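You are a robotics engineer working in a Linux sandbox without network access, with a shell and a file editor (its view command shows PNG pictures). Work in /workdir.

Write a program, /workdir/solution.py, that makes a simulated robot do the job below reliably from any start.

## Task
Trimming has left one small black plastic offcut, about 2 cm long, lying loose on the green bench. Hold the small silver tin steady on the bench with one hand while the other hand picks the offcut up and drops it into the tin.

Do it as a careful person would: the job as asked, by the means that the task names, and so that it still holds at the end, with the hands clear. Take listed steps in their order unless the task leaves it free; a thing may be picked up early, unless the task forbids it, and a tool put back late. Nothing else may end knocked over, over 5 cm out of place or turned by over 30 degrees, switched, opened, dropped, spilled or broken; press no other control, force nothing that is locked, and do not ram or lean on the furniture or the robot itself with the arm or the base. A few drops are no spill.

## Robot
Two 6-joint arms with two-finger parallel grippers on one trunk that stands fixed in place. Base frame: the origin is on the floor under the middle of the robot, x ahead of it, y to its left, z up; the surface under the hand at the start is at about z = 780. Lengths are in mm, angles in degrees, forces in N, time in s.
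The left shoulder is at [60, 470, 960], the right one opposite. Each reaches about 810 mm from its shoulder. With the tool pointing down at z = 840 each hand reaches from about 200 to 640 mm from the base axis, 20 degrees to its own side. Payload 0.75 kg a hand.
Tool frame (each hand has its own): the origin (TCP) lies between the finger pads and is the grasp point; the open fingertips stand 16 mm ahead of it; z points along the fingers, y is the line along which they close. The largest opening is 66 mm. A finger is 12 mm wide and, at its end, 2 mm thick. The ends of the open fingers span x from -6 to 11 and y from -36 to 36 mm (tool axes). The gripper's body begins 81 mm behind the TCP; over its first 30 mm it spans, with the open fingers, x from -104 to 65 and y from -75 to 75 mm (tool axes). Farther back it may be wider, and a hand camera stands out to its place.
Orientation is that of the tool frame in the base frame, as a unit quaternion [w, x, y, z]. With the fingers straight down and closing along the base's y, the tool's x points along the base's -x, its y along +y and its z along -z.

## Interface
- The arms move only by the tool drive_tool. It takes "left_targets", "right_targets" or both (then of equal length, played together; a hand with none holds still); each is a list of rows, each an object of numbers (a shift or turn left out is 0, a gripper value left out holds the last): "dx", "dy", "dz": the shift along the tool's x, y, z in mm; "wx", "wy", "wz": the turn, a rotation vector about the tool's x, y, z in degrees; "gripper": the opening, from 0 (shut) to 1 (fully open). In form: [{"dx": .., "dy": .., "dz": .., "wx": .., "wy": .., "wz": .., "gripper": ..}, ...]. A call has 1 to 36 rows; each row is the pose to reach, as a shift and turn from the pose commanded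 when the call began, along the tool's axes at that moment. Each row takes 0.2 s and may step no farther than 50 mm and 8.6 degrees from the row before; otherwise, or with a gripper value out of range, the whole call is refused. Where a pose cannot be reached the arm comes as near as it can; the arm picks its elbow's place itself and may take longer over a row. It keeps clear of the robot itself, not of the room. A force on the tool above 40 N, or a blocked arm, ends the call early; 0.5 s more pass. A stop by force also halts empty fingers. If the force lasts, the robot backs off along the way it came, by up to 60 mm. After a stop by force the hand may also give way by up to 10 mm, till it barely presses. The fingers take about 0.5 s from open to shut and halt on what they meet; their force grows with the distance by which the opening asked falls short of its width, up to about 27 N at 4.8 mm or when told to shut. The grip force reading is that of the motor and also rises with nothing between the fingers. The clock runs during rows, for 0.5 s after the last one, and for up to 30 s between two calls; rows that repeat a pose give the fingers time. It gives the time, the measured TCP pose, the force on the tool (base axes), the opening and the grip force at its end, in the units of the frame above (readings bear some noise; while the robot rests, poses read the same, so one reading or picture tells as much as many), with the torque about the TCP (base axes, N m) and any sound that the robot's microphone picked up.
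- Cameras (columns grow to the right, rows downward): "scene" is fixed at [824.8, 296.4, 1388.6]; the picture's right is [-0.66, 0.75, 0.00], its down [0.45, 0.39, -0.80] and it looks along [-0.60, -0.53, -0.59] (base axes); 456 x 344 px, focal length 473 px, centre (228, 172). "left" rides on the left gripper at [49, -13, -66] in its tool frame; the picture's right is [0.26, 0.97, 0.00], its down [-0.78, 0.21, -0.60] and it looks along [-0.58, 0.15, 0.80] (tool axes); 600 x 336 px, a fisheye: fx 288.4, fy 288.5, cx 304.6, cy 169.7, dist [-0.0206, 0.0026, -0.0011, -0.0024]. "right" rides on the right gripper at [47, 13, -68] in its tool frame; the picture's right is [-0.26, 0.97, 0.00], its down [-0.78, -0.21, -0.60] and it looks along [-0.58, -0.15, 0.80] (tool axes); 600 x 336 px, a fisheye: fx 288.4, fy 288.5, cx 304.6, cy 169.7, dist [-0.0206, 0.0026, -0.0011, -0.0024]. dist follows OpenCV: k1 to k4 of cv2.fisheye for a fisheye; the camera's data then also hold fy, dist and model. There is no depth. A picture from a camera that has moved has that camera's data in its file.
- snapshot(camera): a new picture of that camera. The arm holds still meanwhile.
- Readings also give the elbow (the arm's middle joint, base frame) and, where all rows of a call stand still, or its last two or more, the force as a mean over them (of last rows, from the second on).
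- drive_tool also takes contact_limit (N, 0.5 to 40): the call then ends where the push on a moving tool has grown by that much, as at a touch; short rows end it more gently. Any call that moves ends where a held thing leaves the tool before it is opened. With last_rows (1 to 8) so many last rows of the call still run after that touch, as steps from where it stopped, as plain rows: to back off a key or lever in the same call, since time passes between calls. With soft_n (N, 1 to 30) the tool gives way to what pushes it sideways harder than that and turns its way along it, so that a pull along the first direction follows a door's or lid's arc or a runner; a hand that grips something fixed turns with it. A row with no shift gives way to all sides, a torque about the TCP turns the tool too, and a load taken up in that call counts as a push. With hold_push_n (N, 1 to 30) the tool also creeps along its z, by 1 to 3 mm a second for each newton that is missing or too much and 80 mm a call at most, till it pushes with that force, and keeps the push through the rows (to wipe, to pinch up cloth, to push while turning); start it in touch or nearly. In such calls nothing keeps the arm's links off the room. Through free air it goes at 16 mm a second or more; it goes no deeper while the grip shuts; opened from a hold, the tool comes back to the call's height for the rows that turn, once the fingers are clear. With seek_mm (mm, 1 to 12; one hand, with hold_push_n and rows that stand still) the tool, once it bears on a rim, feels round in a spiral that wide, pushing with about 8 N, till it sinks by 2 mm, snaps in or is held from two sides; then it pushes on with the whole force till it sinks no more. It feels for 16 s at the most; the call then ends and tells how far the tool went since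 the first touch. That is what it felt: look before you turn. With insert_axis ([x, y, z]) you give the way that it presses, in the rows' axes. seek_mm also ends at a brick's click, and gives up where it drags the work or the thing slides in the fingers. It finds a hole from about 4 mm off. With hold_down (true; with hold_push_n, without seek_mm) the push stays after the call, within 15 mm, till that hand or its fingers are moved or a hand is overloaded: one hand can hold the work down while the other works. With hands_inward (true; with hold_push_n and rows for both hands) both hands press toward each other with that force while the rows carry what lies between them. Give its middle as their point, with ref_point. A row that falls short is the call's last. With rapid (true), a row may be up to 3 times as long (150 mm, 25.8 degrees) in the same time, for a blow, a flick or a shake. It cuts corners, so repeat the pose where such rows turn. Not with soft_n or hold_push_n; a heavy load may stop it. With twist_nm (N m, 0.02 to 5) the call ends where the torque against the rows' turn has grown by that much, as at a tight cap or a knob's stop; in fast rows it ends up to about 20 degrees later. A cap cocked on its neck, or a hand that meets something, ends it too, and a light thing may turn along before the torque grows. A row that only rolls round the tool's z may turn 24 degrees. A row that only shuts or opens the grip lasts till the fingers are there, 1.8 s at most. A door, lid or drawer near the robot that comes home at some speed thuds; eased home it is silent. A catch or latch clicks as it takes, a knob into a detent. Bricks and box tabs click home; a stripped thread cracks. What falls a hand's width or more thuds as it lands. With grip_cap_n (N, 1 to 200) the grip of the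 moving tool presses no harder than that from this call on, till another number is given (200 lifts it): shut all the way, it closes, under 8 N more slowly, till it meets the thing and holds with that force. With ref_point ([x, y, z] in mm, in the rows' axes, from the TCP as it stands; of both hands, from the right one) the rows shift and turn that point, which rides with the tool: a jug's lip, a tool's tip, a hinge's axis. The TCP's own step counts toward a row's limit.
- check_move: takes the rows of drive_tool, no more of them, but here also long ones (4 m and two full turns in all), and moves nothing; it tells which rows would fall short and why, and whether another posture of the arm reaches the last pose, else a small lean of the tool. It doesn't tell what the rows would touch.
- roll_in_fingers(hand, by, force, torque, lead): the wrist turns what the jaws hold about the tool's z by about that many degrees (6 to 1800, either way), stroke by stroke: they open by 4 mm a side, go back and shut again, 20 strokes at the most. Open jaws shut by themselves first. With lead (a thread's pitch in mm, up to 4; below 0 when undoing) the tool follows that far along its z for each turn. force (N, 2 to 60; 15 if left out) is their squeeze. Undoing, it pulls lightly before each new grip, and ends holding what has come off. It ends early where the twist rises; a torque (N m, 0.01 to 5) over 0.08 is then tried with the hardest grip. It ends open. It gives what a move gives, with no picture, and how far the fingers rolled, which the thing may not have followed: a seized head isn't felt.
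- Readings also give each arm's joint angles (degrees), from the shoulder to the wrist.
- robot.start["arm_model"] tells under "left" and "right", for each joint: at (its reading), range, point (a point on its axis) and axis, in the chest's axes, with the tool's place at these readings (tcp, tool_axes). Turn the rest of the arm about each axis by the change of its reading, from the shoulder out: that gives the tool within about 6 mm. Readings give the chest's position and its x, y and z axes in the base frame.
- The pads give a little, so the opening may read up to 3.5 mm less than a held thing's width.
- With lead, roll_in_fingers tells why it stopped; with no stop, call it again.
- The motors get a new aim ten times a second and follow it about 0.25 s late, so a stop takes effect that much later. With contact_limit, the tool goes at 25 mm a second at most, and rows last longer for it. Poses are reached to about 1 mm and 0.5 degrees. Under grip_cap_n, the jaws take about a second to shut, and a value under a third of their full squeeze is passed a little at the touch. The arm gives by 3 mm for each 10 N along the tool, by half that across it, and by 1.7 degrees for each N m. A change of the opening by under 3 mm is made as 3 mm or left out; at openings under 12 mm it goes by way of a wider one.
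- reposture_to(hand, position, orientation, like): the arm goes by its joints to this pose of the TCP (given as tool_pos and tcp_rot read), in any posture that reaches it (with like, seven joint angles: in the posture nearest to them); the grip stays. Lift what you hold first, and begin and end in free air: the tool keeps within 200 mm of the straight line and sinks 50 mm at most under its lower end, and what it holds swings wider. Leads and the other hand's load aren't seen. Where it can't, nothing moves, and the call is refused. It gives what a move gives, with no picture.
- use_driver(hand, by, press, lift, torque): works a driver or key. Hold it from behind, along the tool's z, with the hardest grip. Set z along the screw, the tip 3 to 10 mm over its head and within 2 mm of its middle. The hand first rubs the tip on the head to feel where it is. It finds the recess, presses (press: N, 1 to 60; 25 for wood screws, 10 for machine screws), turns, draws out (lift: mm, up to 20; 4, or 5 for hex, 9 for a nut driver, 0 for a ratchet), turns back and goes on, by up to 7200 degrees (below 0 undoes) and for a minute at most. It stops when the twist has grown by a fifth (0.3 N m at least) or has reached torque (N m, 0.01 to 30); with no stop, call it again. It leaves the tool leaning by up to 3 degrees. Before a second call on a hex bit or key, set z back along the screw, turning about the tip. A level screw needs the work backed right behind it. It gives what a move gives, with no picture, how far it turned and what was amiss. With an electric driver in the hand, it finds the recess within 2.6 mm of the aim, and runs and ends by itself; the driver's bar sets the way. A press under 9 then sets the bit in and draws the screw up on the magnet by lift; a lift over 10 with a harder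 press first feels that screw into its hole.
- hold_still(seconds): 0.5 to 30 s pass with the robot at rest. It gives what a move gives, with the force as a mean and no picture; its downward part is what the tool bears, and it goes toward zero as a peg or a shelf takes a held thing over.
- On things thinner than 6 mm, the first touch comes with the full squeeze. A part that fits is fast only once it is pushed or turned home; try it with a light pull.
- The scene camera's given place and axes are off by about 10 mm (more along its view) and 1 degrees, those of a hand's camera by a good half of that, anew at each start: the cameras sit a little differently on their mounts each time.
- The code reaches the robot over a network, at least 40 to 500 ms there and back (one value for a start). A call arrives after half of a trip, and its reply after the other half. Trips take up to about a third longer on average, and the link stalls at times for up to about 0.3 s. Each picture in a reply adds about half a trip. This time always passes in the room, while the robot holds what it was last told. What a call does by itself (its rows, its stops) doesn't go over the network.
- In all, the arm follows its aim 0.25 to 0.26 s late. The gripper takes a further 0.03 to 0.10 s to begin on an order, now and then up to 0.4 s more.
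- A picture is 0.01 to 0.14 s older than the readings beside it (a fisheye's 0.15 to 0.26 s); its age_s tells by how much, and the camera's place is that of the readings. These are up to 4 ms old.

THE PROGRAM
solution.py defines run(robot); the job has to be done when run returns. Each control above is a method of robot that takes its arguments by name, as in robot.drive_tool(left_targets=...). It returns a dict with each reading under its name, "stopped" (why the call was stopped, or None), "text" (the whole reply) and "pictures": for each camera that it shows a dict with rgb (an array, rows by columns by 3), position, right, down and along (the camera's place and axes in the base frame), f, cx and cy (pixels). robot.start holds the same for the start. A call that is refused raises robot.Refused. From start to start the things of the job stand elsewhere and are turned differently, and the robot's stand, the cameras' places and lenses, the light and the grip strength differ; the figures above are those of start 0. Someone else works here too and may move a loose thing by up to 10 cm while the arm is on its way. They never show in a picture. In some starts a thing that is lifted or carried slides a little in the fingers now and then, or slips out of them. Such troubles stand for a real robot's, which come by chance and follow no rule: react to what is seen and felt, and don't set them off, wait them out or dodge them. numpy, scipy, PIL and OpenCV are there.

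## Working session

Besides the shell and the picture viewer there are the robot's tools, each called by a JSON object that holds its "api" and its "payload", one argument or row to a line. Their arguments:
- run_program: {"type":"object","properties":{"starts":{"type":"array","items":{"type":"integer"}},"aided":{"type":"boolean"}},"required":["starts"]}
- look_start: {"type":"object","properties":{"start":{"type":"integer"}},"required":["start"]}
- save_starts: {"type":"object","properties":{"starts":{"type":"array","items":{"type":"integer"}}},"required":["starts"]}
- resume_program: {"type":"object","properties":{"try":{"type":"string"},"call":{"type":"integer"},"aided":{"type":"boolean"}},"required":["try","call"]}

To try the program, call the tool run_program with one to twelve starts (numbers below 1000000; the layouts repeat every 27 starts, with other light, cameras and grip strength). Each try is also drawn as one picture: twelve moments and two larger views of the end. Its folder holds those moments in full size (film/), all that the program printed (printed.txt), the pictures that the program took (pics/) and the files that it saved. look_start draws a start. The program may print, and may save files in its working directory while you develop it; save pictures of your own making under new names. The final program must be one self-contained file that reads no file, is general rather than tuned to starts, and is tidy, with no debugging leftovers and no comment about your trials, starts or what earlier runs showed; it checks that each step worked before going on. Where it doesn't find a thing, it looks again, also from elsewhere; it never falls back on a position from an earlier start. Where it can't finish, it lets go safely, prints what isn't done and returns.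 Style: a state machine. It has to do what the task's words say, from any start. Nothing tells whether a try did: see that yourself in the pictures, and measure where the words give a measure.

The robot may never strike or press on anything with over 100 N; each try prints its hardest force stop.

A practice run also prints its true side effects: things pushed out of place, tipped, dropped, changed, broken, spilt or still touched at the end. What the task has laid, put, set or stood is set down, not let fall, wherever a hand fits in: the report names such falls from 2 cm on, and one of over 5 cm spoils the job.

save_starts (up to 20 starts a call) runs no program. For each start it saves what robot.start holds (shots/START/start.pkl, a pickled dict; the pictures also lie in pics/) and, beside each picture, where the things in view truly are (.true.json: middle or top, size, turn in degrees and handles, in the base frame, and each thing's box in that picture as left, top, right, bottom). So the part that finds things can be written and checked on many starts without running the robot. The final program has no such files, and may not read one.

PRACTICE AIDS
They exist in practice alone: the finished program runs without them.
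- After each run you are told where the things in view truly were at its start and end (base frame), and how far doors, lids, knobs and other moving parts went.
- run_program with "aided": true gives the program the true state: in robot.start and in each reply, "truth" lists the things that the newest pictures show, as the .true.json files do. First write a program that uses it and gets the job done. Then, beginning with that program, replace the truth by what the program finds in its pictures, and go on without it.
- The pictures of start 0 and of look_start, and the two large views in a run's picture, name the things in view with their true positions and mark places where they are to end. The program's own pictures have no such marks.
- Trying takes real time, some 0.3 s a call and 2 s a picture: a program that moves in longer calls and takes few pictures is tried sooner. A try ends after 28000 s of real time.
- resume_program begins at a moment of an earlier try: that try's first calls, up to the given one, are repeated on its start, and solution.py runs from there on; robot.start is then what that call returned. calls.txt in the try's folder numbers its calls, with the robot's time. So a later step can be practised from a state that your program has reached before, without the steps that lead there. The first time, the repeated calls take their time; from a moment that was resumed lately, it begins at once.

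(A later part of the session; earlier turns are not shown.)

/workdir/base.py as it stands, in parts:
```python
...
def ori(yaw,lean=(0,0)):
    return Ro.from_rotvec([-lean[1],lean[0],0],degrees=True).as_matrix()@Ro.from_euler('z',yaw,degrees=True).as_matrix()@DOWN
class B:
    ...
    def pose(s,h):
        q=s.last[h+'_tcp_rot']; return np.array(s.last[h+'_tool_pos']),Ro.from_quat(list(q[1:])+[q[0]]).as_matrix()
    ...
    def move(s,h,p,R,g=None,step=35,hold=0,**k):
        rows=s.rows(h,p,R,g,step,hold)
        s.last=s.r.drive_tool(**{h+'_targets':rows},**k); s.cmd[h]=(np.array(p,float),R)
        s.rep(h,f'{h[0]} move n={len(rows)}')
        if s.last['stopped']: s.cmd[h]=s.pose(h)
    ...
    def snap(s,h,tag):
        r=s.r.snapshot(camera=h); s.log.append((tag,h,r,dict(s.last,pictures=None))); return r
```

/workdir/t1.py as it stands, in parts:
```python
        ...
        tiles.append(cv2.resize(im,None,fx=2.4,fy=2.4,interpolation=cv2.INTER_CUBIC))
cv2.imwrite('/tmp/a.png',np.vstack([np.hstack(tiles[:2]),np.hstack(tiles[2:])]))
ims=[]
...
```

```bash
cd /workdir; cat $(ls -d runs/* | tail -1)/printed.txt | head -36
```

```text
   wait t 1.2 cmd [ 280.9  -73.5 1073.4] err [ 0.1  0.2 -0.4] [ 0.1  0.  -0. ] F [3.0, 5.2, 4.2] [4.19, 8.08, 5.81] w 65.9 0.0 
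r move n=7 t 3.3 cmd [ 386. -168.  900.] err [0.6 2.2 9.6] [ 0.8 -0.5  0.1] F [2.5, 2.9, 6.1] None w 65.9 0.2 
   wait t 4.6 cmd [ 386. -168.  900.] err [0.9 1.9 8.7] [ 0.9 -0.5  0.1] F [1.2, 2.6, 6.9] [1.77, 2.73, 6.87] w 65.9 0.2 
   wait t 5.9 cmd [ 386. -168.  900.] err [0.9 1.9 8.7] [ 0.9 -0.5  0.1] F [1.7, 2.6, 6.5] [1.82, 3.05, 6.6] w 65.9 0.1 
   wait t 8.6 cmd [ 386. -168.  900.] err [0.9 1.9 8.7] [ 0.9 -0.5  0.1] F [2.3, 3.1, 6.8] [1.77, 2.8, 6.66] w 65.9 0.1 
r move n=2 t 9.8 cmd [ 386. -168.  840.] err [2.3 3.9 9.6] [ 0.9 -0.5  0.1] F [1.7, 1.8, 5.7] None w 65.9 0.1 
   wait t 11.1 cmd [ 386. -168.  840.] err [2.6 3.9 8.8] [ 0.9 -0.5  0.1] F [2.4, 2.6, 6.9] [2.61, 2.51, 6.66] w 65.9 0.0 
   wait t 12.4 cmd [ 386. -168.  840.] err [2.6 3.9 8.8] [ 0.9 -0.5  0.1] F [2.3, 2.3, 6.4] [2.67, 2.77, 6.66] w 65.9 0.1 
   wait t 15.1 cmd [ 386. -168.  840.] err [2.6 3.9 8.8] [ 0.9 -0.5  0.1] F [3.6, 2.4, 6.6] [2.56, 2.56, 6.62] w 65.9 0.0 
r move n=6 t 17.1 cmd [ 386. -168.  900.] err [ -3.2  -1.8 -14.9] [-0.9  1.5  0.1] F [-1.2, -0.8, -8.9] None w 65.9 0.0 
   wait t 18.4 cmd [ 386. -168.  900.] err [ -3.2  -1.9 -14.9] [-0.9  1.5  0.1] F [-1.4, -0.3, -10.7] [-0.81, -0.44, -10.17] w 65.9 0.1 
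   wait t 19.6 cmd [ 386. -168.  900.] err [ -3.2  -1.9 -14.9] [-0.9  1.5  0.1] F [-0.9, 0.0, -10.5] [-0.51, -0.7, -10.03] w 65.9 0.1 
r move n=5 t 21.4 cmd [ 386. -168.  840.] err [1.8 3.3 6.4] [ 0.9 -0.5  0.1] F [2.0, 2.1, 6.4] [2.26, 2.62, 6.14] w 65.9 0.1 
   wait t 22.7 cmd [ 386. -168.  840.] err [1.8 3.3 6.4] [ 0.9 -0.5  0.1] F [2.6, 3.0, 7.1] [2.04, 2.22, 6.27] w 65.9 0.2 
r move n=3 t 24.0 cmd [ 396. -168.  840.] err [-2.   0.9  3.3] [ 0.7 -0.2  0.2] F [-13.6, -12.1, 0.1] [-13.26, -11.03, 0.74] w 65.9 0.1 
   wait t 25.3 cmd [ 396. -168.  840.] err [-2.   0.9  3.3] [ 0.7 -0.2  0.2] F [-14.4, -12.4, -0.2] [-13.71, -11.26, 0.71] w 65.9 0.1 
r move n=3 t 26.7 cmd [ 396. -165.  840.] err [-0.5 -0.6  3.3] [ 0.6 -0.2  0.2] F [-12.5, -13.5, 0.0] [-12.82, -12.59, 0.29] w 65.9 0.1 
   wait t 28.0 cmd [ 396. -165.  840.] err [-0.4 -0.5  3.3] [ 0.6 -0.2  0.2] F [-12.1, -12.1, 0.5] [-12.91, -12.44, 0.52] w 65.9 0.0 
r move n=3 t 29.4 cmd [ 396. -165.  838.] err [-1.  -0.8  3.4] [0.5 0.  0.2] F [-11.0, -11.6, 2.2] [-11.72, -11.06, 1.76] w 65.9 0.0 
   wait t 30.7 cmd [ 396. -165.  838.] err [-1.  -0.8  3.4] [0.5 0.  0.2] F [-12.4, -11.8, 1.1] [-11.91, -11.34, 2.06] w 65.9 0.1 
r move n=6 t 32.6 cmd [ 396. -165.  812.] err [2.3 3.1 8.1] [ 1.  -0.6  0.2] F [2.4, 2.7, 5.9] [2.99, 2.17, 5.96] w 0.0 26.1 
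   wait t 33.9 cmd [ 396. -165.  812.] err [2.3 3.  8.1] [ 1.  -0.6  0.2] F [3.1, 1.4, 5.6] [2.89, 2.39, 6.26] w 0.0 25.5 
r move n=3 t 35.3 cmd [ 396. -165.  806.] err [2.4 3.  7.8] [ 1.1 -0.7  0.2] F [4.1, 2.5, 6.2] [3.38, 2.42, 6.2] w 0.0 25.8 
r move n=3 t 36.7 cmd [ 396. -165.  804.] err [2.4 3.  7.1] [ 1.  -0.6  0.2] F [1.9, 0.2, 5.1] [1.09, 0.53, 6.15] w 0.0 26.1 
r move n=3 t 38.1 cmd [ 396. -165.  802.] err [2.3 2.9 7.5] [ 1.  -0.5  0.2] F [1.6, 0.2, 5.7] [1.37, 0.23, 6.04] w 0.0 25.8 
r move n=3 t 39.5 cmd [ 396. -165.  800.] err [2.6 3.3 7.9] [ 1.  -0.5  0.2] F [1.4, -0.6, 6.1] [1.41, 0.3, 6.03] w 0.0 25.5 
r move n=3 t 40.9 cmd [ 396. -165.  798.] err [3.  3.4 8. ] [ 1.1 -0.7  0.2] F [2.9, 2.5, 7.4] [3.45, 2.36, 6.12] w 0.0 25.6 
r move n=3 t 42.3 cmd [ 396. -165.  796.] err [2.4 3.2 7.4] [ 1.  -0.6  0.2] F [2.6, 1.6, 5.2] [1.41, 0.91, 5.95] w 0.0 26.0 
r move n=3 t 43.9 cmd [ 396. -165.  794.] err [3.1 3.8 8.4] [ 1.1 -0.7  0.2] F [2.5, 3.1, 6.0] [3.18, 1.98, 6.18] w 0.0 25.5 
r move n=3 t 45.2 cmd [ 396. -165.  792.] err [2.8 3.8 8.5] [ 1.1 -0.7  0.2] F [3.9, 3.1, 5.4] [3.34, 2.25, 6.11] w 0.0 25.3 
r move n=3 t 46.6 cmd [ 396. -165.  790.] err [2.7 3.4 8.6] [ 1.1 -0.7  0.2] F [3.9, 2.9, 6.1] [3.55, 2.3, 6.59] w 0.0 25.8 
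r move n=3 t 48.0 cmd [ 396. -165.  788.] err [2.8 3.4 9.8] [ 1.1 -0.7  0.2] F [3.8, 2.8, 7.9] [3.4, 2.05, 8.64] w 0.0 25.9 
r move n=3 t 49.4 cmd [ 396. -165.  790.] err [2.8 3.4 7.8] [ 1.1 -0.7  0.2] F [4.1, 3.1, 7.6] [3.74, 1.87, 7.38] w 0.0 25.7 
r move n=3 t 50.8 cmd [ 396. -165.  792.] err [2.8 3.4 5.8] [ 1.1 -0.7  0.2] F [-1.2, -3.3, 3.6] [-1.32, -2.18, 4.04] w 0.0 25.7 
r move n=3 t 52.1 cmd [ 396. -165.  794.] err [2.8 3.4 3.8] [ 1.1 -0.7  0.2] F [-2.1, -2.9, 3.1] [-1.51, -2.12, 2.62] w 0.0 25.9 
r move n=3 t 54.5 cmd [ 396. -165.  796.] err [-0.8 -0.1  1.8] [0.1 0.3 0.2] F [-3.1, -2.1, -3.4] [-0.29, 0.32, -0.54] w 0.0 26.2 
```

```bash
cd /workdir; cat > t2.py <<'E'
import pickle,numpy as np,cv2
L=pickle.load(open('runs/003_start5/log.pkl','rb'))
ims=[]
for i,(tag,h,r,l) in enumerate(L):
    im=r['pictures'][h]['rgb'][:336,:,::-1].copy()
    im=cv2.copyMakeBorder(im,0,0,0,600-im.shape[1],0)
    cv2.putText(im,f'{i} {tag} {h}',(5,325),0,.6,(0,255,255),1); ims.append(im)
sel=[3,5,6,7,8,9,10,11,14,15,16,19]
cv2.imwrite('/tmp/a.png',np.vstack([np.hstack([ims[i] for i in sel[k:k+3]]) for k in range(0,12,3)]))
E
python t2.py
```

```text
(no output)
```

View /tmp/a.png

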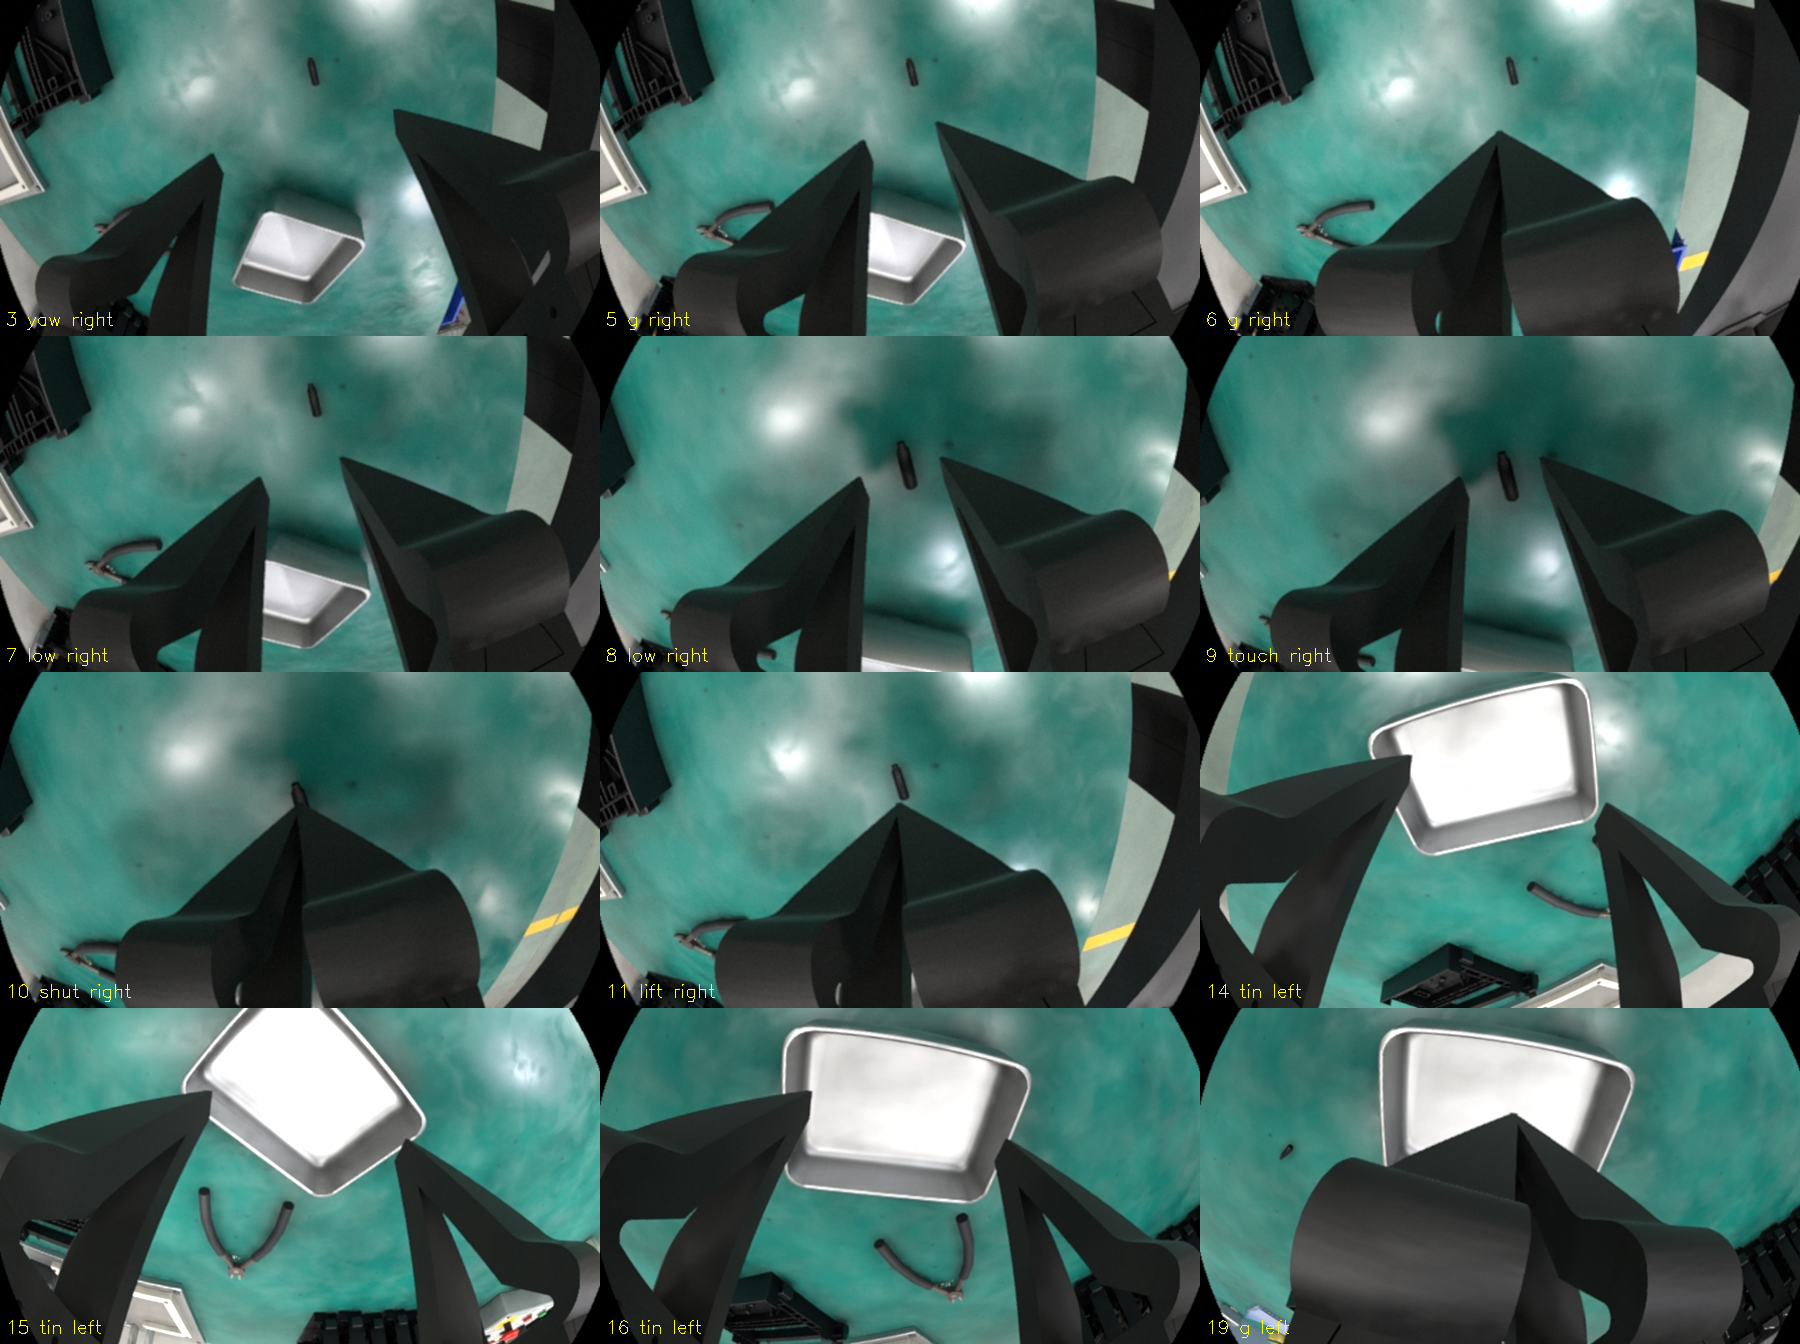

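```bash
cd /workdir; cat > fing.py <<'E'
import pickle,numpy as np,cv2
from scipy.spatial.transform import Rotation as Ro
from scipy.optimize import least_squares
from scipy.ndimage import map_coordinates
np.set_printoptions(precision=2,suppress=True,linewidth=200)
def proj(c,P):
    r=np.hypot(P[...,0],P[...,1])+1e-9; th=np.arctan2(r,P[...,2]); k=c['dist']; t2=th*th
    s=th*(1+t2*(k[0]+t2*(k[1]+t2*(k[2]+t2*k[3]))))/r
    return np.stack([c['cx']+c['f']*P[...,0]*s,c['cy']+c['fy']*P[...,1]*s],-1)
def mount(d,h,c):
    q=d[h+'_tcp_rot'];R=Ro.from_quat(list(q[1:])+[q[0]]).as_matrix();p=np.array(d[h+'_tool_pos'])
    return R.T@(c['position']-p),R.T@np.stack([c['right'],c['down'],c['along']],1)
data=[]
for s in range(27):
    d=pickle.load(open(f'shots/{s}/start.pkl','rb'))
    for h in ('left','right'):
        c=d['pictures'][h]; data.append(dict(s=s,h=h,c=c,w=d[h+'_width'],m=mount(d,h,c)))
for h in ('left','right'):
    M=np.array([x['m'][0] for x in data if x['h']==h]); print(h,M.mean(0),M.std(0),np.median(M,0))
nom={h:(np.median([x['m'][0] for x in data if x['h']==h],0),np.median([x['m'][1] for x in data if x['h']==h],0)) for h in ('left','right')}
L=pickle.load(open('runs/003_start5/log.pkl','rb'))
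for tag,h,r,l in L:
    if h!='scene': print(tag,h,mount(l,h,r['pictures'][h])[0])
if __name__=='__main__':
    tiles=[]
    for x in data[:12]:
        im=x['c']['rgb'][:,:,::-1]; im=(255*(im/255.)**.6).astype(np.uint8)
        im=cv2.resize(im,None,fx=4,fy=4,interpolation=cv2.INTER_CUBIC)
        p,R=nom[x['h']]
        for sg in (-1,1):
            P=np.array([[14,sg*50,-20],[5,sg*35,17.5],[5,sg*33,17.5],[-5,sg*33,17.5],[-14,sg*33,-20.]])
            uv=proj(x['c'],(P-p)@R)*4+1.5
            cv2.polylines(im,[uv.astype(np.int32)],False,(0,0,255),1)
        tiles.append(cv2.resize(im[160:900,500:1950],None,fx=.36,fy=.36,interpolation=cv2.INTER_AREA))
    cv2.imwrite('/tmp/a.png',np.vstack([np.hstack(tiles[k:k+2]) for k in range(0,6,2)]))
E
python fing.py
```

```text
left [ 47.11 -11.92 -66.85] [0.93 0.31 1.4 ] [ 47.28 -11.99 -67.25]
right [ 47.28  13.37 -67.7 ] [0.2  0.16 0.19] [ 47.25  13.39 -67.7 ]
yaw right [ 46.86  13.51 -67.51]
yaw right [ 47.61  12.9  -67.03]
yaw right [ 47.55  13.32 -67.84]
yaw right [ 47.34  13.32 -67.91]
g right [ 47.16  13.31 -67.84]
g right [ 47.38  13.23 -67.78]
g right [ 47.29  13.13 -67.62]
low right [ 47.3   13.39 -67.19]
low right [ 47.49  13.65 -67.14]
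touch right [ 47.    13.47 -67.52]
shut right [ 47.1   13.45 -67.81]
lift right [ 47.36  13.26 -68.32]
after right [ 47.29  13.19 -69.46]
tin left [ 46.11 -11.15 -66.71]
tin left [ 47.29 -11.8  -67.27]
tin left [ 47.89 -11.71 -66.61]
g left [ 47.53 -12.09 -67.1 ]
g left [ 47.58 -11.77 -67.1 ]
g left [ 47.42 -11.65 -67.3 ]
```

View /tmp/a.png

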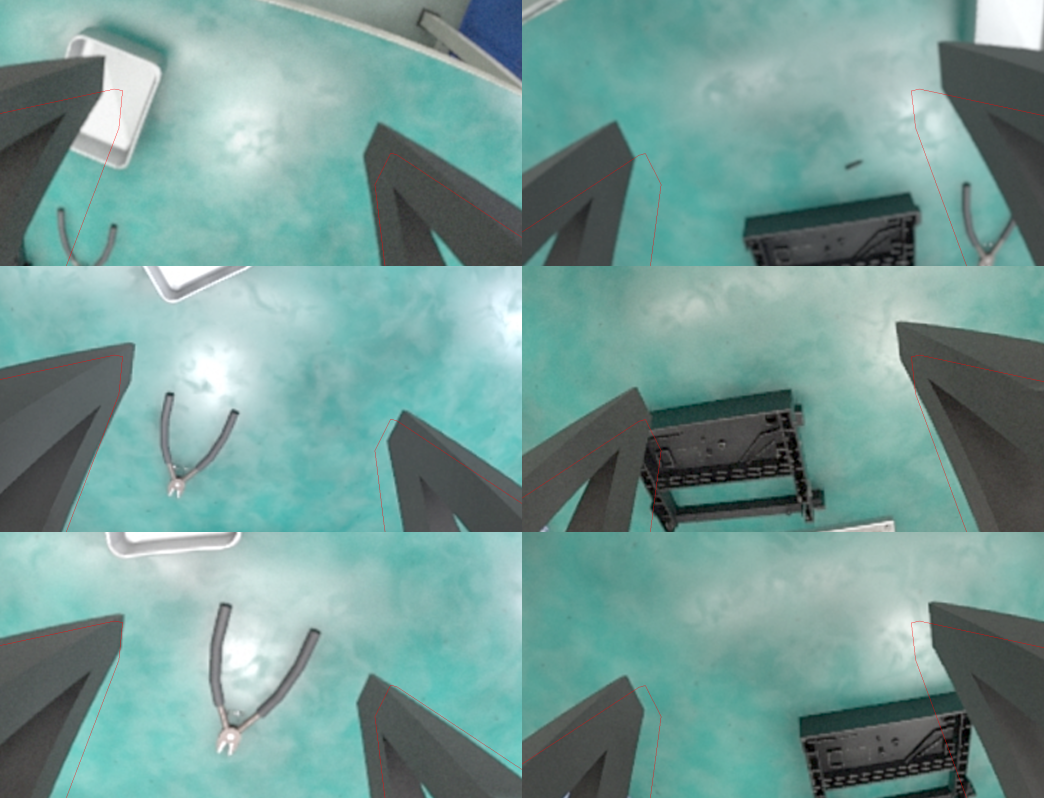

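```bash
cd /workdir; cat > fing2.py <<'E'
from fing import *
import time
def outline(th,w):
    ax,ay,bx,bt,zt,cx,dx,dy,y0=th
    polys=[]
    for sg in (-1,1):
        y=w/2+y0
        polys.append(np.array([[ax,sg*(y+ay),-10],[bx,sg*(y+bt),zt],[bx,sg*y,zt],[cx,sg*y,zt],[dx,sg*(y+dy),-10]]))
    return polys
N=(12,1,7,12)
def samples(th,w):
    P=[];T=[];S=[]
    for sg,poly in zip((-1,1),outline(th,w)):
        for a,b,n in zip(poly[:-1],poly[1:],N):
            t=(np.arange(n)+.5)/n
            P.append(a+t[:,None]*(b-a));T.append(np.tile((b-a)/np.linalg.norm(b-a),(n,1)));S+= [sg]*n
    return np.vstack(P),np.vstack(T),np.array(S)
def view(c,m,e,P): 
    R=m[1]@Ro.from_rotvec(e[3:6],degrees=True).as_matrix()
    return proj(c,(P-m[0]-e[:3])@R)
def normals(c,m,e,P,T,S):
    uv=view(c,m,e,P); t=view(c,m,e,P+.1*T)-uv; t/=np.linalg.norm(t,axis=1)[:,None]
    return uv,np.stack([-t[:,1],t[:,0]],1)*S[:,None]
def samp(im,uv): return map_coordinates(im,[uv[...,1],uv[...,0]],order=1,mode='nearest')
def coarse(x,th):
    c=x['c'];m=nom[x['h']];P,T,S=samples(th,x['w'])
    uv,n=normals(c,m,np.zeros(6),P,T,S)
    g=np.log(cv2.GaussianBlur(c['rgb'].max(2).astype(np.float32),(0,0),1.5)+10)
    a=np.arange(-14,14.1,1.4); G=np.stack(np.meshgrid(a,a,a),-1).reshape(-1,3)
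    uv=proj(c,(P[None]-m[0]-G[:,None])@m[1])
    sc=np.clip(samp(g,uv+4*n)-samp(g,uv-4*n),-.5,.7).mean(1)
    i=sc.argmax(); return np.r_[G[i],0,0,0],sc[i]
def edges(x,th,e,rng):
    c=x['c'];m=nom[x['h']];P,T,S=samples(th,x['w']);uv,n=normals(c,m,e,P,T,S)
    g=cv2.GaussianBlur(c['rgb'].max(2).astype(np.float32),(0,0),.7)
    t=np.arange(-rng,rng+.01,.25); pr=samp(g,uv[:,None]+t[None,:,None]*n[:,None])
    d=np.gradient(pr,axis=1); i=d.argmax(1); ok=(d.max(1)>1.5)&(i>0)&(i<len(t)-1)
    return uv+t[i,None]*n,n,ok
data5=[dict(s=5,h=h,c=r['pictures'][h],w=l[h+'_width']) for tag,h,r,l in L if h!='scene' and l[h+'_width']>20 and tag in('g','yaw','tin')]
allx=data+data5
key=lambda x:x['s']*2+(x['h']=='right')
if __name__=='__main__':
    th=np.array([12,13,5,2,17.5,-5,-12,0,0.])
    E=np.zeros((54,6))
    for x in data: E[key(x)],sc=coarse(x,th)
    for it,rng in enumerate((8,5,3,3)):
        obs=[edges(x,th,E[key(x)],rng) for x in allx]
        def res(v):
            t=v[:9];e=v[9:].reshape(54,6);o=[]
            for x,(q,n,ok) in zip(allx,obs):
                P,_,_=samples(t,x['w']); r=((view(x['c'],nom[x['h']],e[key(x)],P)-q)*n).sum(1)*ok
                o.append(r/np.sqrt(1+(r/1.)**2)**.5/1.)
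            return np.r_[np.concatenate(o),(e/[4,4,4,.5,.5,.5]).ravel(),(t[3]-2)/1.]
        import scipy.sparse as sp
        n=2*sum(N);J=sp.lil_matrix((len(allx)*n+325,9+324));J[:len(allx)*n,:9]=1;J[-1,3]=1
        for i,x in enumerate(allx): J[i*n:(i+1)*n,9+6*key(x):15+6*key(x)]=1
        for i in range(324): J[len(allx)*n+i,9+i]=1
        r=least_squares(res,np.r_[th,E.ravel()],jac_sparsity=J,max_nfev=25,x_scale='jac')
        th=r.x[:9];E=r.x[9:].reshape(54,6)
        print(th,np.sqrt(np.mean(r.fun[:len(allx)*n]**2)),E[0::2].mean(0),E[1::2].mean(0),E.std(0))
    print(np.abs(E).max(0)); print(E[10:12]); pickle.dump((th,E),open('fing.pkl','wb'))
    tiles=[]
    for x in allx[:4]+allx[14:16]+data5[4:6]:
        im=x['c']['rgb'][:,:,::-1]; im=(255*(im/255.)**.6).astype(np.uint8)
        im=cv2.resize(im,None,fx=2,fy=2,interpolation=cv2.INTER_CUBIC)
        for q in view(x['c'],nom[x['h']],E[key(x)],samples(th,x['w'])[0]): cv2.circle(im,tuple((q*2+1).astype(int)),1,(0,0,255),-1)
        tiles.append(im[100:480,220:1020])
    cv2.imwrite('/tmp/a.png',np.vstack([np.hstack(tiles[k:k+2]) for k in (0,4,6)]))
E
time python fing2.py | tail -8
```

```text
g left [ 47.42 -11.65 -67.3 ]
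[ 13.99  13.08   8.54   1.79  16.78  -1.26 -10.62   2.45  -0.  ] 0.41057146299635666 [-0.71 -0.83 -0.16 -0.01  0.12 -0.11] [ 0.7  -0.19  0.66  0.04  0.    0.01] [5.36 3.1  6.63 0.23 0.2  0.32]
[ 14.05  12.79   8.62   1.64  16.52  -1.33 -10.38   2.37  -0.02] 0.27661325983752433 [-0.72 -0.79 -0.35 -0.03  0.1  -0.14] [ 0.7  -0.17  0.37  0.03 -0.    0.03] [5.38 3.07 6.76 0.22 0.18 0.32]
[ 14.06  12.76   8.61   1.67  16.5   -1.32 -10.39   2.36  -0.03] 0.241942740024668 [-0.72 -0.81 -0.37 -0.02  0.1  -0.14] [ 0.71 -0.18  0.37  0.02  0.    0.03] [5.4  3.07 6.73 0.21 0.17 0.32]
[ 14.05  12.79   8.63   1.67  16.47  -1.3  -10.38   2.37  -0.04] 0.24263263626821935 [-0.72 -0.8  -0.37 -0.02  0.1  -0.14] [ 0.72 -0.18  0.37  0.02  0.01  0.03] [5.39 3.07 6.73 0.21 0.17 0.32]
[13.18  8.33 15.68  0.65  0.59  0.82]
[[-2.99 -0.61  0.53 -0.65  0.13 -0.06]
 [ 6.62 -0.23 -2.19  0.24  0.48  0.54]]
real	0m11.531s
user	0m11.294s
sys	0m0.444s
```

View /tmp/a.png

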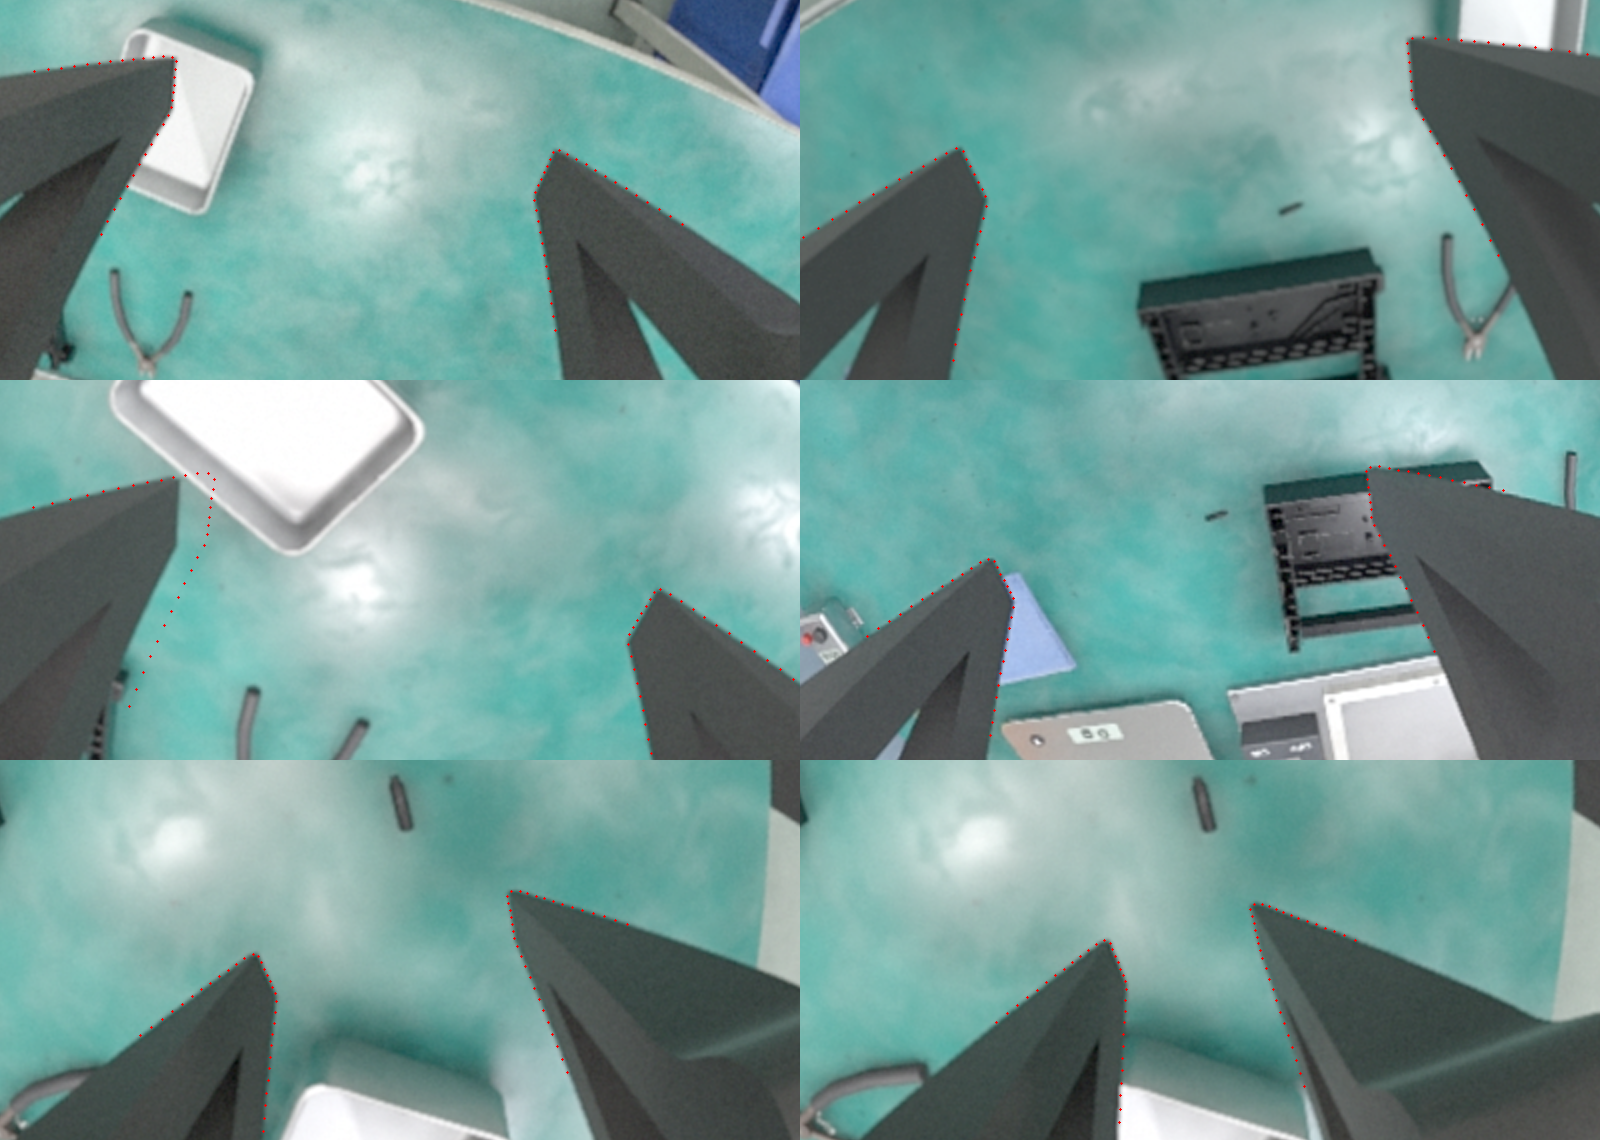

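```bash
cd /workdir; cat > kin.py <<'E'
TW=np.array([[0,0,1.],[0,1,0],[-1,0,0]])
class K:
    def __init__(s,start,h):
        m=start['arm_model'][h]; P=np.array(m['point'])+start['chest position']
        s.S=P[1]; s.L1=np.linalg.norm(P[3]-P[1]); s.L2=np.linalg.norm(P[5]-P[3]); s.L3=np.linalg.norm(np.array(m['tcp'])-m['point'][5])
    def ik(s,p,R):
        d=p-s.L3*R[:,2]-s.S; a=np.arctan2(d[1],d[0]); r=np.hypot(d[0],d[1]); D=np.linalg.norm(d)
        u=np.arctan2(d[2],r)+np.arccos((s.L1**2+D*D-s.L2**2)/(2*s.L1*D)); f=np.arctan2(d[2]-s.L1*np.sin(u),r-s.L1*np.cos(u))
        F=Ro.from_euler('ZY',[a,-f]).as_matrix()
        return np.degrees(np.r_[a,u,f-u,Ro.from_matrix(F.T@R@TW.T).as_euler('XYX')])
    def fk(s,q):
        a,u,e,*w=np.radians(q); f=u+e
        R=Ro.from_euler('ZY',[a,-f]).as_matrix()@Ro.from_euler('XYX',w).as_matrix()@TW
        r=s.L1*np.cos(u)+s.L2*np.cos(f)
        return s.S+[r*np.cos(a),r*np.sin(a),s.L1*np.sin(u)+s.L2*np.sin(f)]+s.L3*R[:,2],R
E
cat base.py kin.py > solution.py; cat >> solution.py <<'E'
def run(robot):
    b=B(robot); rng=np.random.default_rng(1); out=[]
    b.rep=lambda *a:None
    b.move('left',[300,250,1000],ori(-30)); b.move('right',[300,-250,1000],ori(30))
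    for h,sg in (('left',1),('right',-1)):
        k=K(robot.start,h); print(h,k.S,k.L1,k.L2,k.L3,k.ik(*b.pose(h)),b.last[h+'_joint angles'])
        for c in ([330,230*sg,930],[450,130*sg,900]):
            b.move(h,c,ori(-30*sg,(-10,15*sg)),hold=1)
            q0=k.ik(*b.cmd[h])
            for i in range(9):
                qa=k.ik(*b.pose(h)); ca=k.ik(*b.cmd[h])
                q=q0+rng.uniform(-1,1,6)*[3,3,3,8,8,8] if i<6 else ca+rng.uniform(-1,1,6)*.8
                b.move(h,*k.fk(q),step=15,hold=1)
                qb=k.ik(*b.pose(h)); out.append((h,c[0],q-ca,qb-qa,qb-q))
        b.move(h,[300,250*sg,1000],ori(-30*sg))
    pickle.dump(out,open('db.pkl','wb'))
E
```

```text
(no output)
```

{"api": "run_program", "payload": {
  "starts": [5,11,47]
}}

```text
start 5: the program ran to its end; ended at 67 s after 44 calls; force stops 0; side effects: none; picture: runs/005_start5/film.png
truly, at the start (base frame, mm): offcut tin middle [437.0, 87.0, 797.0], turned -36.0 degrees; plastic offcut middle [386.0, -68.0, 783.0], turned 90.0 degrees; black nipper handle middle [606.0, 75.0, 785.0], turned to 20.0 degrees (shut 0.0, open 20.0); sprue nippers middle [613.0, 33.0, 785.0], turned 6.0 degrees; plastic frame middle [605.0, -193.0, 798.0], turned -94.0 degrees
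truly, at the end (base frame, mm): offcut tin middle [437.0, 87.0, 797.0], turned -36.0 degrees; plastic offcut middle [386.0, -68.0, 783.0], turned 90.0 degrees; plastic frame middle [605.0, -193.0, 798.0], turned -94.0 degrees; black nipper handle middle [606.0, 75.0, 785.0], turned to 20.0 degrees (shut 0.0, open 20.0); sprue nippers middle [613.0, 33.0, 785.0], turned 6.0 degrees
truly, parts that move: black nipper handle turns from 0 (shut) to 20 (open) degrees: 20 at the start, 20 to 20 on the way, 20 at the end; top drawer slides from 0 (shut) to 380 (open) mm: 0 at the start, 0 to 0 on the way, 0 at the end; gauge switch slides from 0 (shut) to 18 (open) mm: 0 at the start, 0 to 0 on the way, 0 at the end
left [ 59.9 470.1 960. ] 305.809695725953 300.07948946904054 199.71564785965072 [-42.2  83.  -96.4  -0.1  77.4 -12.5] [42.3, -4.3, 0.0, 107.6, 0.0, 77.4, 12.5]
right [  59.9 -469.9  960. ] 305.86761842339564 300.05289533680553 199.71815140342153 [ 42.6  83.1 -95.9   0.4  78.   12.7] [42.6, -4.4, 0.0, 107.2, 0.5, 78.0, 12.6]

start 11: the program ran to its end; ended at 65 s after 44 calls; force stops 0; side effects: none; picture: runs/005_start11/film.png
truly, at the start (base frame, mm): offcut tin middle [315.0, 84.0, 797.0], turned 149.0 degrees; plastic offcut middle [262.0, -233.0, 783.0], turned 159.0 degrees; black nipper handle middle [556.0, 49.0, 785.0], turned to 20.0 degrees (shut 0.0, open 20.0); sprue nippers middle [563.0, 7.0, 785.0], turned 6.0 degrees; plastic frame middle [555.0, -143.0, 798.0], turned -94.0 degrees
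truly, at the end (base frame, mm): offcut tin middle [315.0, 84.0, 797.0], turned 149.0 degrees; plastic offcut middle [262.0, -233.0, 783.0], turned 159.0 degrees; plastic frame middle [555.0, -143.0, 798.0], turned -94.0 degrees; black nipper handle middle [556.0, 49.0, 785.0], turned to 20.0 degrees (shut 0.0, open 20.0); sprue nippers middle [563.0, 7.0, 785.0], turned 6.0 degrees; top drawer middle [376.0, -475.0, 650.0], slid to 0.0 (shut 0.0, open 380.0); blue wiping cloth middle [565.0, -520.0, 783.0], its own corners [[501.0, -463.0, 781.0], [500.0, -469.0, 783.0], [503.0, -469.0, 784.0], [506.0, -464.0, 786.0]], 27% lying open
truly, parts that move: black nipper handle turns from 0 (shut) to 20 (open) degrees: 20 at the start, 20 to 20 on the way, 20 at the end; top drawer slides from 0 (shut) to 380 (open) mm: 0 at the start, 0 to 0 on the way, 0 at the end; gauge switch slides from 0 (shut) to 18 (open) mm: 0 at the start, 0 to 0 on the way, 0 at the end
left [ 60.  470.2 959.7] 305.8809408904059 300.0537451857584 199.7121428456467 [-42.9  83.4 -96.4   0.   77.7 -12.9] [42.9, -4.6, 0.0, 107.7, 0.0, 77.6, 12.9]
right [  60.  -469.8  959.7] 305.89288975064454 300.03818090369765 199.8170162924069 [ 42.6  82.8 -95.7  -0.1  77.9  12.6] [42.7, -3.9, 0.0, 106.9, -0.1, 77.9, 12.7]

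start 47: the program ran to its end; ended at 75 s after 44 calls; force stops 0; side effects: none; picture: runs/005_start47/film.png
truly, at the start (base frame, mm): offcut tin middle [532.0, 148.0, 797.0], turned 26.0 degrees; plastic offcut middle [336.0, 47.0, 783.0], turned 157.0 degrees; sprue nippers middle [613.0, 261.0, 785.0], turned 6.0 degrees; black nipper handle middle [606.0, 302.0, 785.0], turned to 20.0 degrees (shut 0.0, open 20.0); plastic frame middle [605.0, -193.0, 798.0], turned -94.0 degrees
truly, at the end (base frame, mm): offcut tin middle [532.0, 148.0, 797.0], turned 26.0 degrees; plastic offcut middle [336.0, 47.0, 783.0], turned 157.0 degrees; plastic frame middle [605.0, -193.0, 798.0], turned -94.0 degrees; sprue nippers middle [613.0, 261.0, 785.0], turned 6.0 degrees; black nipper handle middle [606.0, 302.0, 785.0], turned to 20.0 degrees (shut 0.0, open 20.0)
truly, parts that move: black nipper handle turns from 0 (shut) to 20 (open) degrees: 20 at the start, 20 to 20 on the way, 20 at the end; top drawer slides from 0 (shut) to 380 (open) mm: 0 at the start, 0 to 0 on the way, 0 at the end; gauge switch slides from 0 (shut) to 18 (open) mm: 0 at the start, 0 to 0 on the way, 0 at the end
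left [ 59.9 470.  959.8] 305.9042006903467 299.9667648257053 199.71627374853557 [-42.4  82.9 -95.9   0.2  77.8 -12.8] [42.5, -4.1, 0.0, 107.2, -0.3, 77.7, 12.7]
right [  59.9 -470.   959.8] 305.84958721567693 300.019366041594 199.81814231946007 [ 42.4  83.  -95.8   0.3  77.7  12.3] [42.3, -4.2, 0.0, 107.1, 0.4, 77.7, 12.2]
```

```bash
cd /workdir; cat > t3.py <<'E'
import pickle,glob,numpy as np
np.set_printoptions(precision=2,suppress=True,linewidth=200)
for d in sorted(glob.glob('runs/*/db.pkl')):
    out=pickle.load(open(d,'rb')); print(d)
    for h in ('left','right'):
      for c in (330,450):
        o=[x for x in out if x[0]==h and x[1]==c]
        mv=np.array([x[3] for x in o]); e=np.array([x[4] for x in o])
        s=''
        for j in range(6):
            p=e[mv[:,j]>.25,j]; m=e[mv[:,j]<-.25,j]
            s+=' | %5.2f~%.2f %5.2f~%.2f'%(p.mean(),p.std(),m.mean(),m.std())
        print(h[0],c,s)
o=out[-9:]
for x in o: print(x[2],x[3],x[4])
E
python t3.py 2>/dev/null
```

```text
runs/005_start11/db.pkl
l 330  |  0.19~0.00  0.29~0.07 | -0.83~0.07  1.05~0.11 | -0.74~0.17  0.15~0.06 | -0.60~0.21 -0.54~0.28 | -0.48~0.19  0.03~0.10 |  0.53~0.21  0.60~0.28
l 450  | -0.03~0.03  0.20~0.06 | -1.66~0.11  0.66~0.19 | -0.45~0.21 -0.00~0.23 | -0.41~0.19 -0.22~0.22 | -0.27~0.24  0.28~0.15 |  0.14~0.22  0.35~0.21
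r 330  | -0.18~0.07  0.01~0.13 | -1.02~0.04  0.68~0.04 | -0.37~0.04  0.53~0.06 |  0.00~0.21  0.27~0.13 |  0.07~0.04  0.25~0.13 | -0.29~0.22 -0.22~0.23
r 450  | -0.20~0.07  0.22~0.02 | -1.86~0.14  0.38~0.13 | -0.29~0.22  0.73~0.03 | -0.07~0.02  0.19~0.14 | -0.14~0.24  0.56~0.16 | -0.12~0.18  0.08~0.14
runs/005_start47/db.pkl
l 330  |  0.02~0.17  0.09~0.09 | -0.97~0.04  0.78~0.11 | -0.69~0.02  0.35~0.00 |  0.21~0.28  0.07~0.25 | -0.37~0.05  0.55~0.20 | -0.03~0.27 -0.04~0.24
l 450  | -0.11~0.00  0.19~0.03 | -1.79~0.04  0.40~0.09 | -0.36~0.14  0.53~0.00 | -0.04~0.10  0.15~0.18 |  0.02~0.15  0.31~0.10 |  0.07~0.22  0.07~0.20
r 330  | -0.21~0.08  0.12~0.11 | -0.74~0.00  0.90~0.06 | -0.78~0.04  0.17~0.09 |  0.64~0.24  0.71~0.32 | -0.28~0.01 -0.05~0.11 | -0.49~0.26 -0.24~0.36
r 450  | -0.20~0.08  0.00~0.07 | -1.48~0.12  0.76~0.04 | -0.74~0.24  0.42~0.19 |  0.49~0.09  0.64~0.08 | -0.30~0.24  0.26~0.18 | -0.21~0.02 -0.10~0.27
runs/005_start5/db.pkl
l 330  | -0.16~0.02  0.10~0.05 | -0.96~0.13  1.08~0.07 | -0.61~0.21  0.34~0.18 | -0.19~0.27  0.23~0.19 | -0.23~0.19  0.44~0.16 | -0.27~0.24  0.08~0.16
l 450  | -0.30~0.00  0.19~0.01 | -1.74~0.04  0.72~0.07 | -0.50~0.04  0.17~0.34 | -0.18~0.23  0.30~0.10 | -0.11~0.14  0.52~0.20 | -0.13~0.22  0.19~0.18
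r 330  | -0.20~0.11 -0.00~0.13 | -0.92~0.02  0.92~0.08 | -0.69~0.02  0.20~0.17 |  0.40~0.17  0.80~0.05 | -0.44~0.01  0.06~0.26 | -0.55~0.24 -0.55~0.12
r 450  | -0.26~0.16  0.06~0.12 | -1.68~0.06  0.81~0.07 | -0.45~0.12  0.39~0.05 |  0.49~0.12  0.62~0.31 | -0.12~0.16  0.33~0.15 | -0.66~0.43 -0.08~0.23
[ 0.75  1.16  0.13 -3.06 -1.67  7.05] [ 0.34 -0.23  0.34 -2.72 -1.39  6.48] [-0.48 -0.58 -0.32  1.06  0.19 -1.09]
[-2.54  1.77  1.42  0.81  3.94 -8.96] [-2.18  0.67  1.37  0.2   3.75 -8.11] [-0.12 -1.67 -0.37  0.44  0.   -0.24]
[ 1.08 -2.91 -4.45  2.14  5.28 -1.53] [ 0.84 -0.43 -3.64  2.28  5.06 -1.37] [-0.36  0.8   0.44  0.58 -0.21 -0.08]
[  2.2   -0.37   1.16   6.58 -15.28   0.29] [  2.46  -0.44   0.25   6.33 -14.52   0.18] [-0.1   0.73 -0.46  0.32  0.54 -0.19]
[ 1.5  -1.08  3.84 -4.79 12.63  5.23] [ 1.5  -0.92  3.66 -4.68 11.77  5.18] [-0.1   0.89 -0.64  0.43 -0.32 -0.23]
[-3.82  2.99 -4.94 -2.54 -6.95 -2.45] [-3.52  0.5  -3.95 -2.6  -6.37 -1.86] [ 0.19 -1.61  0.34  0.38  0.26  0.36]
[-0.6  -0.44  0.1  -0.18  0.47  0.17] [-0.66  0.04 -0.19  0.02 -0.16 -0.43] [ 0.13 -1.13  0.06  0.57 -0.37 -0.24]
[ 0.58  0.37  0.16 -0.34  0.45 -0.4 ] [ 0.18  0.01  0.05 -0.21  0.88 -0.36] [-0.28 -1.49 -0.06  0.7   0.06 -0.2 ]
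[-0.68  0.74  0.06  0.44  0.05  0.18] [-0.37  0.48 -0.04  0.31  0.12  0.08] [ 0.04 -1.75 -0.16  0.57  0.13 -0.3 ]
```

```bash
cd /workdir; cat > t4.py <<'E'
import pickle,numpy as np,cv2
from scipy.spatial.transform import Rotation as Ro
def pj(c,P):
    Q=(P-c['position'])@np.stack([c['right'],c['down'],c['along']],1)
    if 'dist' in c:
        r=np.hypot(Q[...,0],Q[...,1])+1e-9; th=np.arctan2(r,Q[...,2]); s=th*(1-.0206*th*th)/r
    else: s=1/Q[...,2]
    return np.stack([c['cx']+c['f']*Q[...,0]*s,c['cy']+c['f']*Q[...,1]*s],-1).astype(np.float32)
def ortho(c,z):
    X,Y=np.meshgrid(np.arange(0,1000,2.5),np.arange(600,-600,-2.5))
    im=cv2.remap(c['rgb'][:,:,::-1].copy(),pj(c,np.stack([X,Y,X*0+z],-1)),None,cv2.INTER_LINEAR)
    im=(255*(im/255.)**.7).astype(np.uint8)
    for x in range(0,400,40): im[:,x]=(0,200,255); cv2.putText(im,str(int(x*2.5)),(x+1,10),0,.35,(0,255,255))
    im[240]=(0,200,255)
    return im
D=lambda s:pickle.load(open(f'shots/{s}/start.pkl','rb'))
a=np.hstack([ortho(D(1)['pictures']['left'],780),ortho(D(20)['pictures']['left'],780),ortho(D(7)['pictures']['scene'],833),ortho(D(6)['pictures']['scene'],833)])
def hand(w):
    S=[]
    for sg in (-1,1):
        for x,y,z,r in ((3.5,2.5,12,5.5),(3,5,2,8.5),(2,9,-12,13),(2,16,-33,19),(2,20,-60,22)): S.append((x,sg*(w/2+y),z,r))
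        for x,y in ((-14,56),(14,56),(-18,20),(18,20)): S.append((x,sg*y,-98,24))
    S+=[(-80,0,-105,32),(-45,0,-110,24),(50,0,-76,22),(0,0,-135,34),(0,0,-170,40),(0,0,-200,40)]
    return np.array(S)
ims=[]
for s,h in ((5,'left'),(1,'left'),(3,'right'),(2,'right')):
    d=D(s);c=d['pictures']['scene'];q=d[h+'_tcp_rot'];R=Ro.from_quat(q[1:]+q[:1]).as_matrix();S=hand(66)
    P=S[:,:3]@R.T+d[h+'_tool_pos'];uv=pj(c,P)*2.2;rr=S[:,3]*c['f']/((P-c['position'])@c['along'])*2.2
    im=cv2.resize((255*(c['rgb'][:,:,::-1]/255.)**.55).astype(np.uint8),None,fx=2.2,fy=2.2,interpolation=cv2.INTER_CUBIC)
    for u,r in zip(uv,rr): cv2.circle(im,tuple(u.astype(int)),int(r),(0,0,255),1)
    m=uv.mean(0).astype(int)+220; im=cv2.copyMakeBorder(im,220,220,220,220,0); ims.append(im[m[1]-200:m[1]+200,m[0]-200:m[0]+200])
cv2.imwrite('/tmp/a.png',np.vstack([a,np.hstack(ims)]))
E
python t4.py
```

```text
(no output)
```

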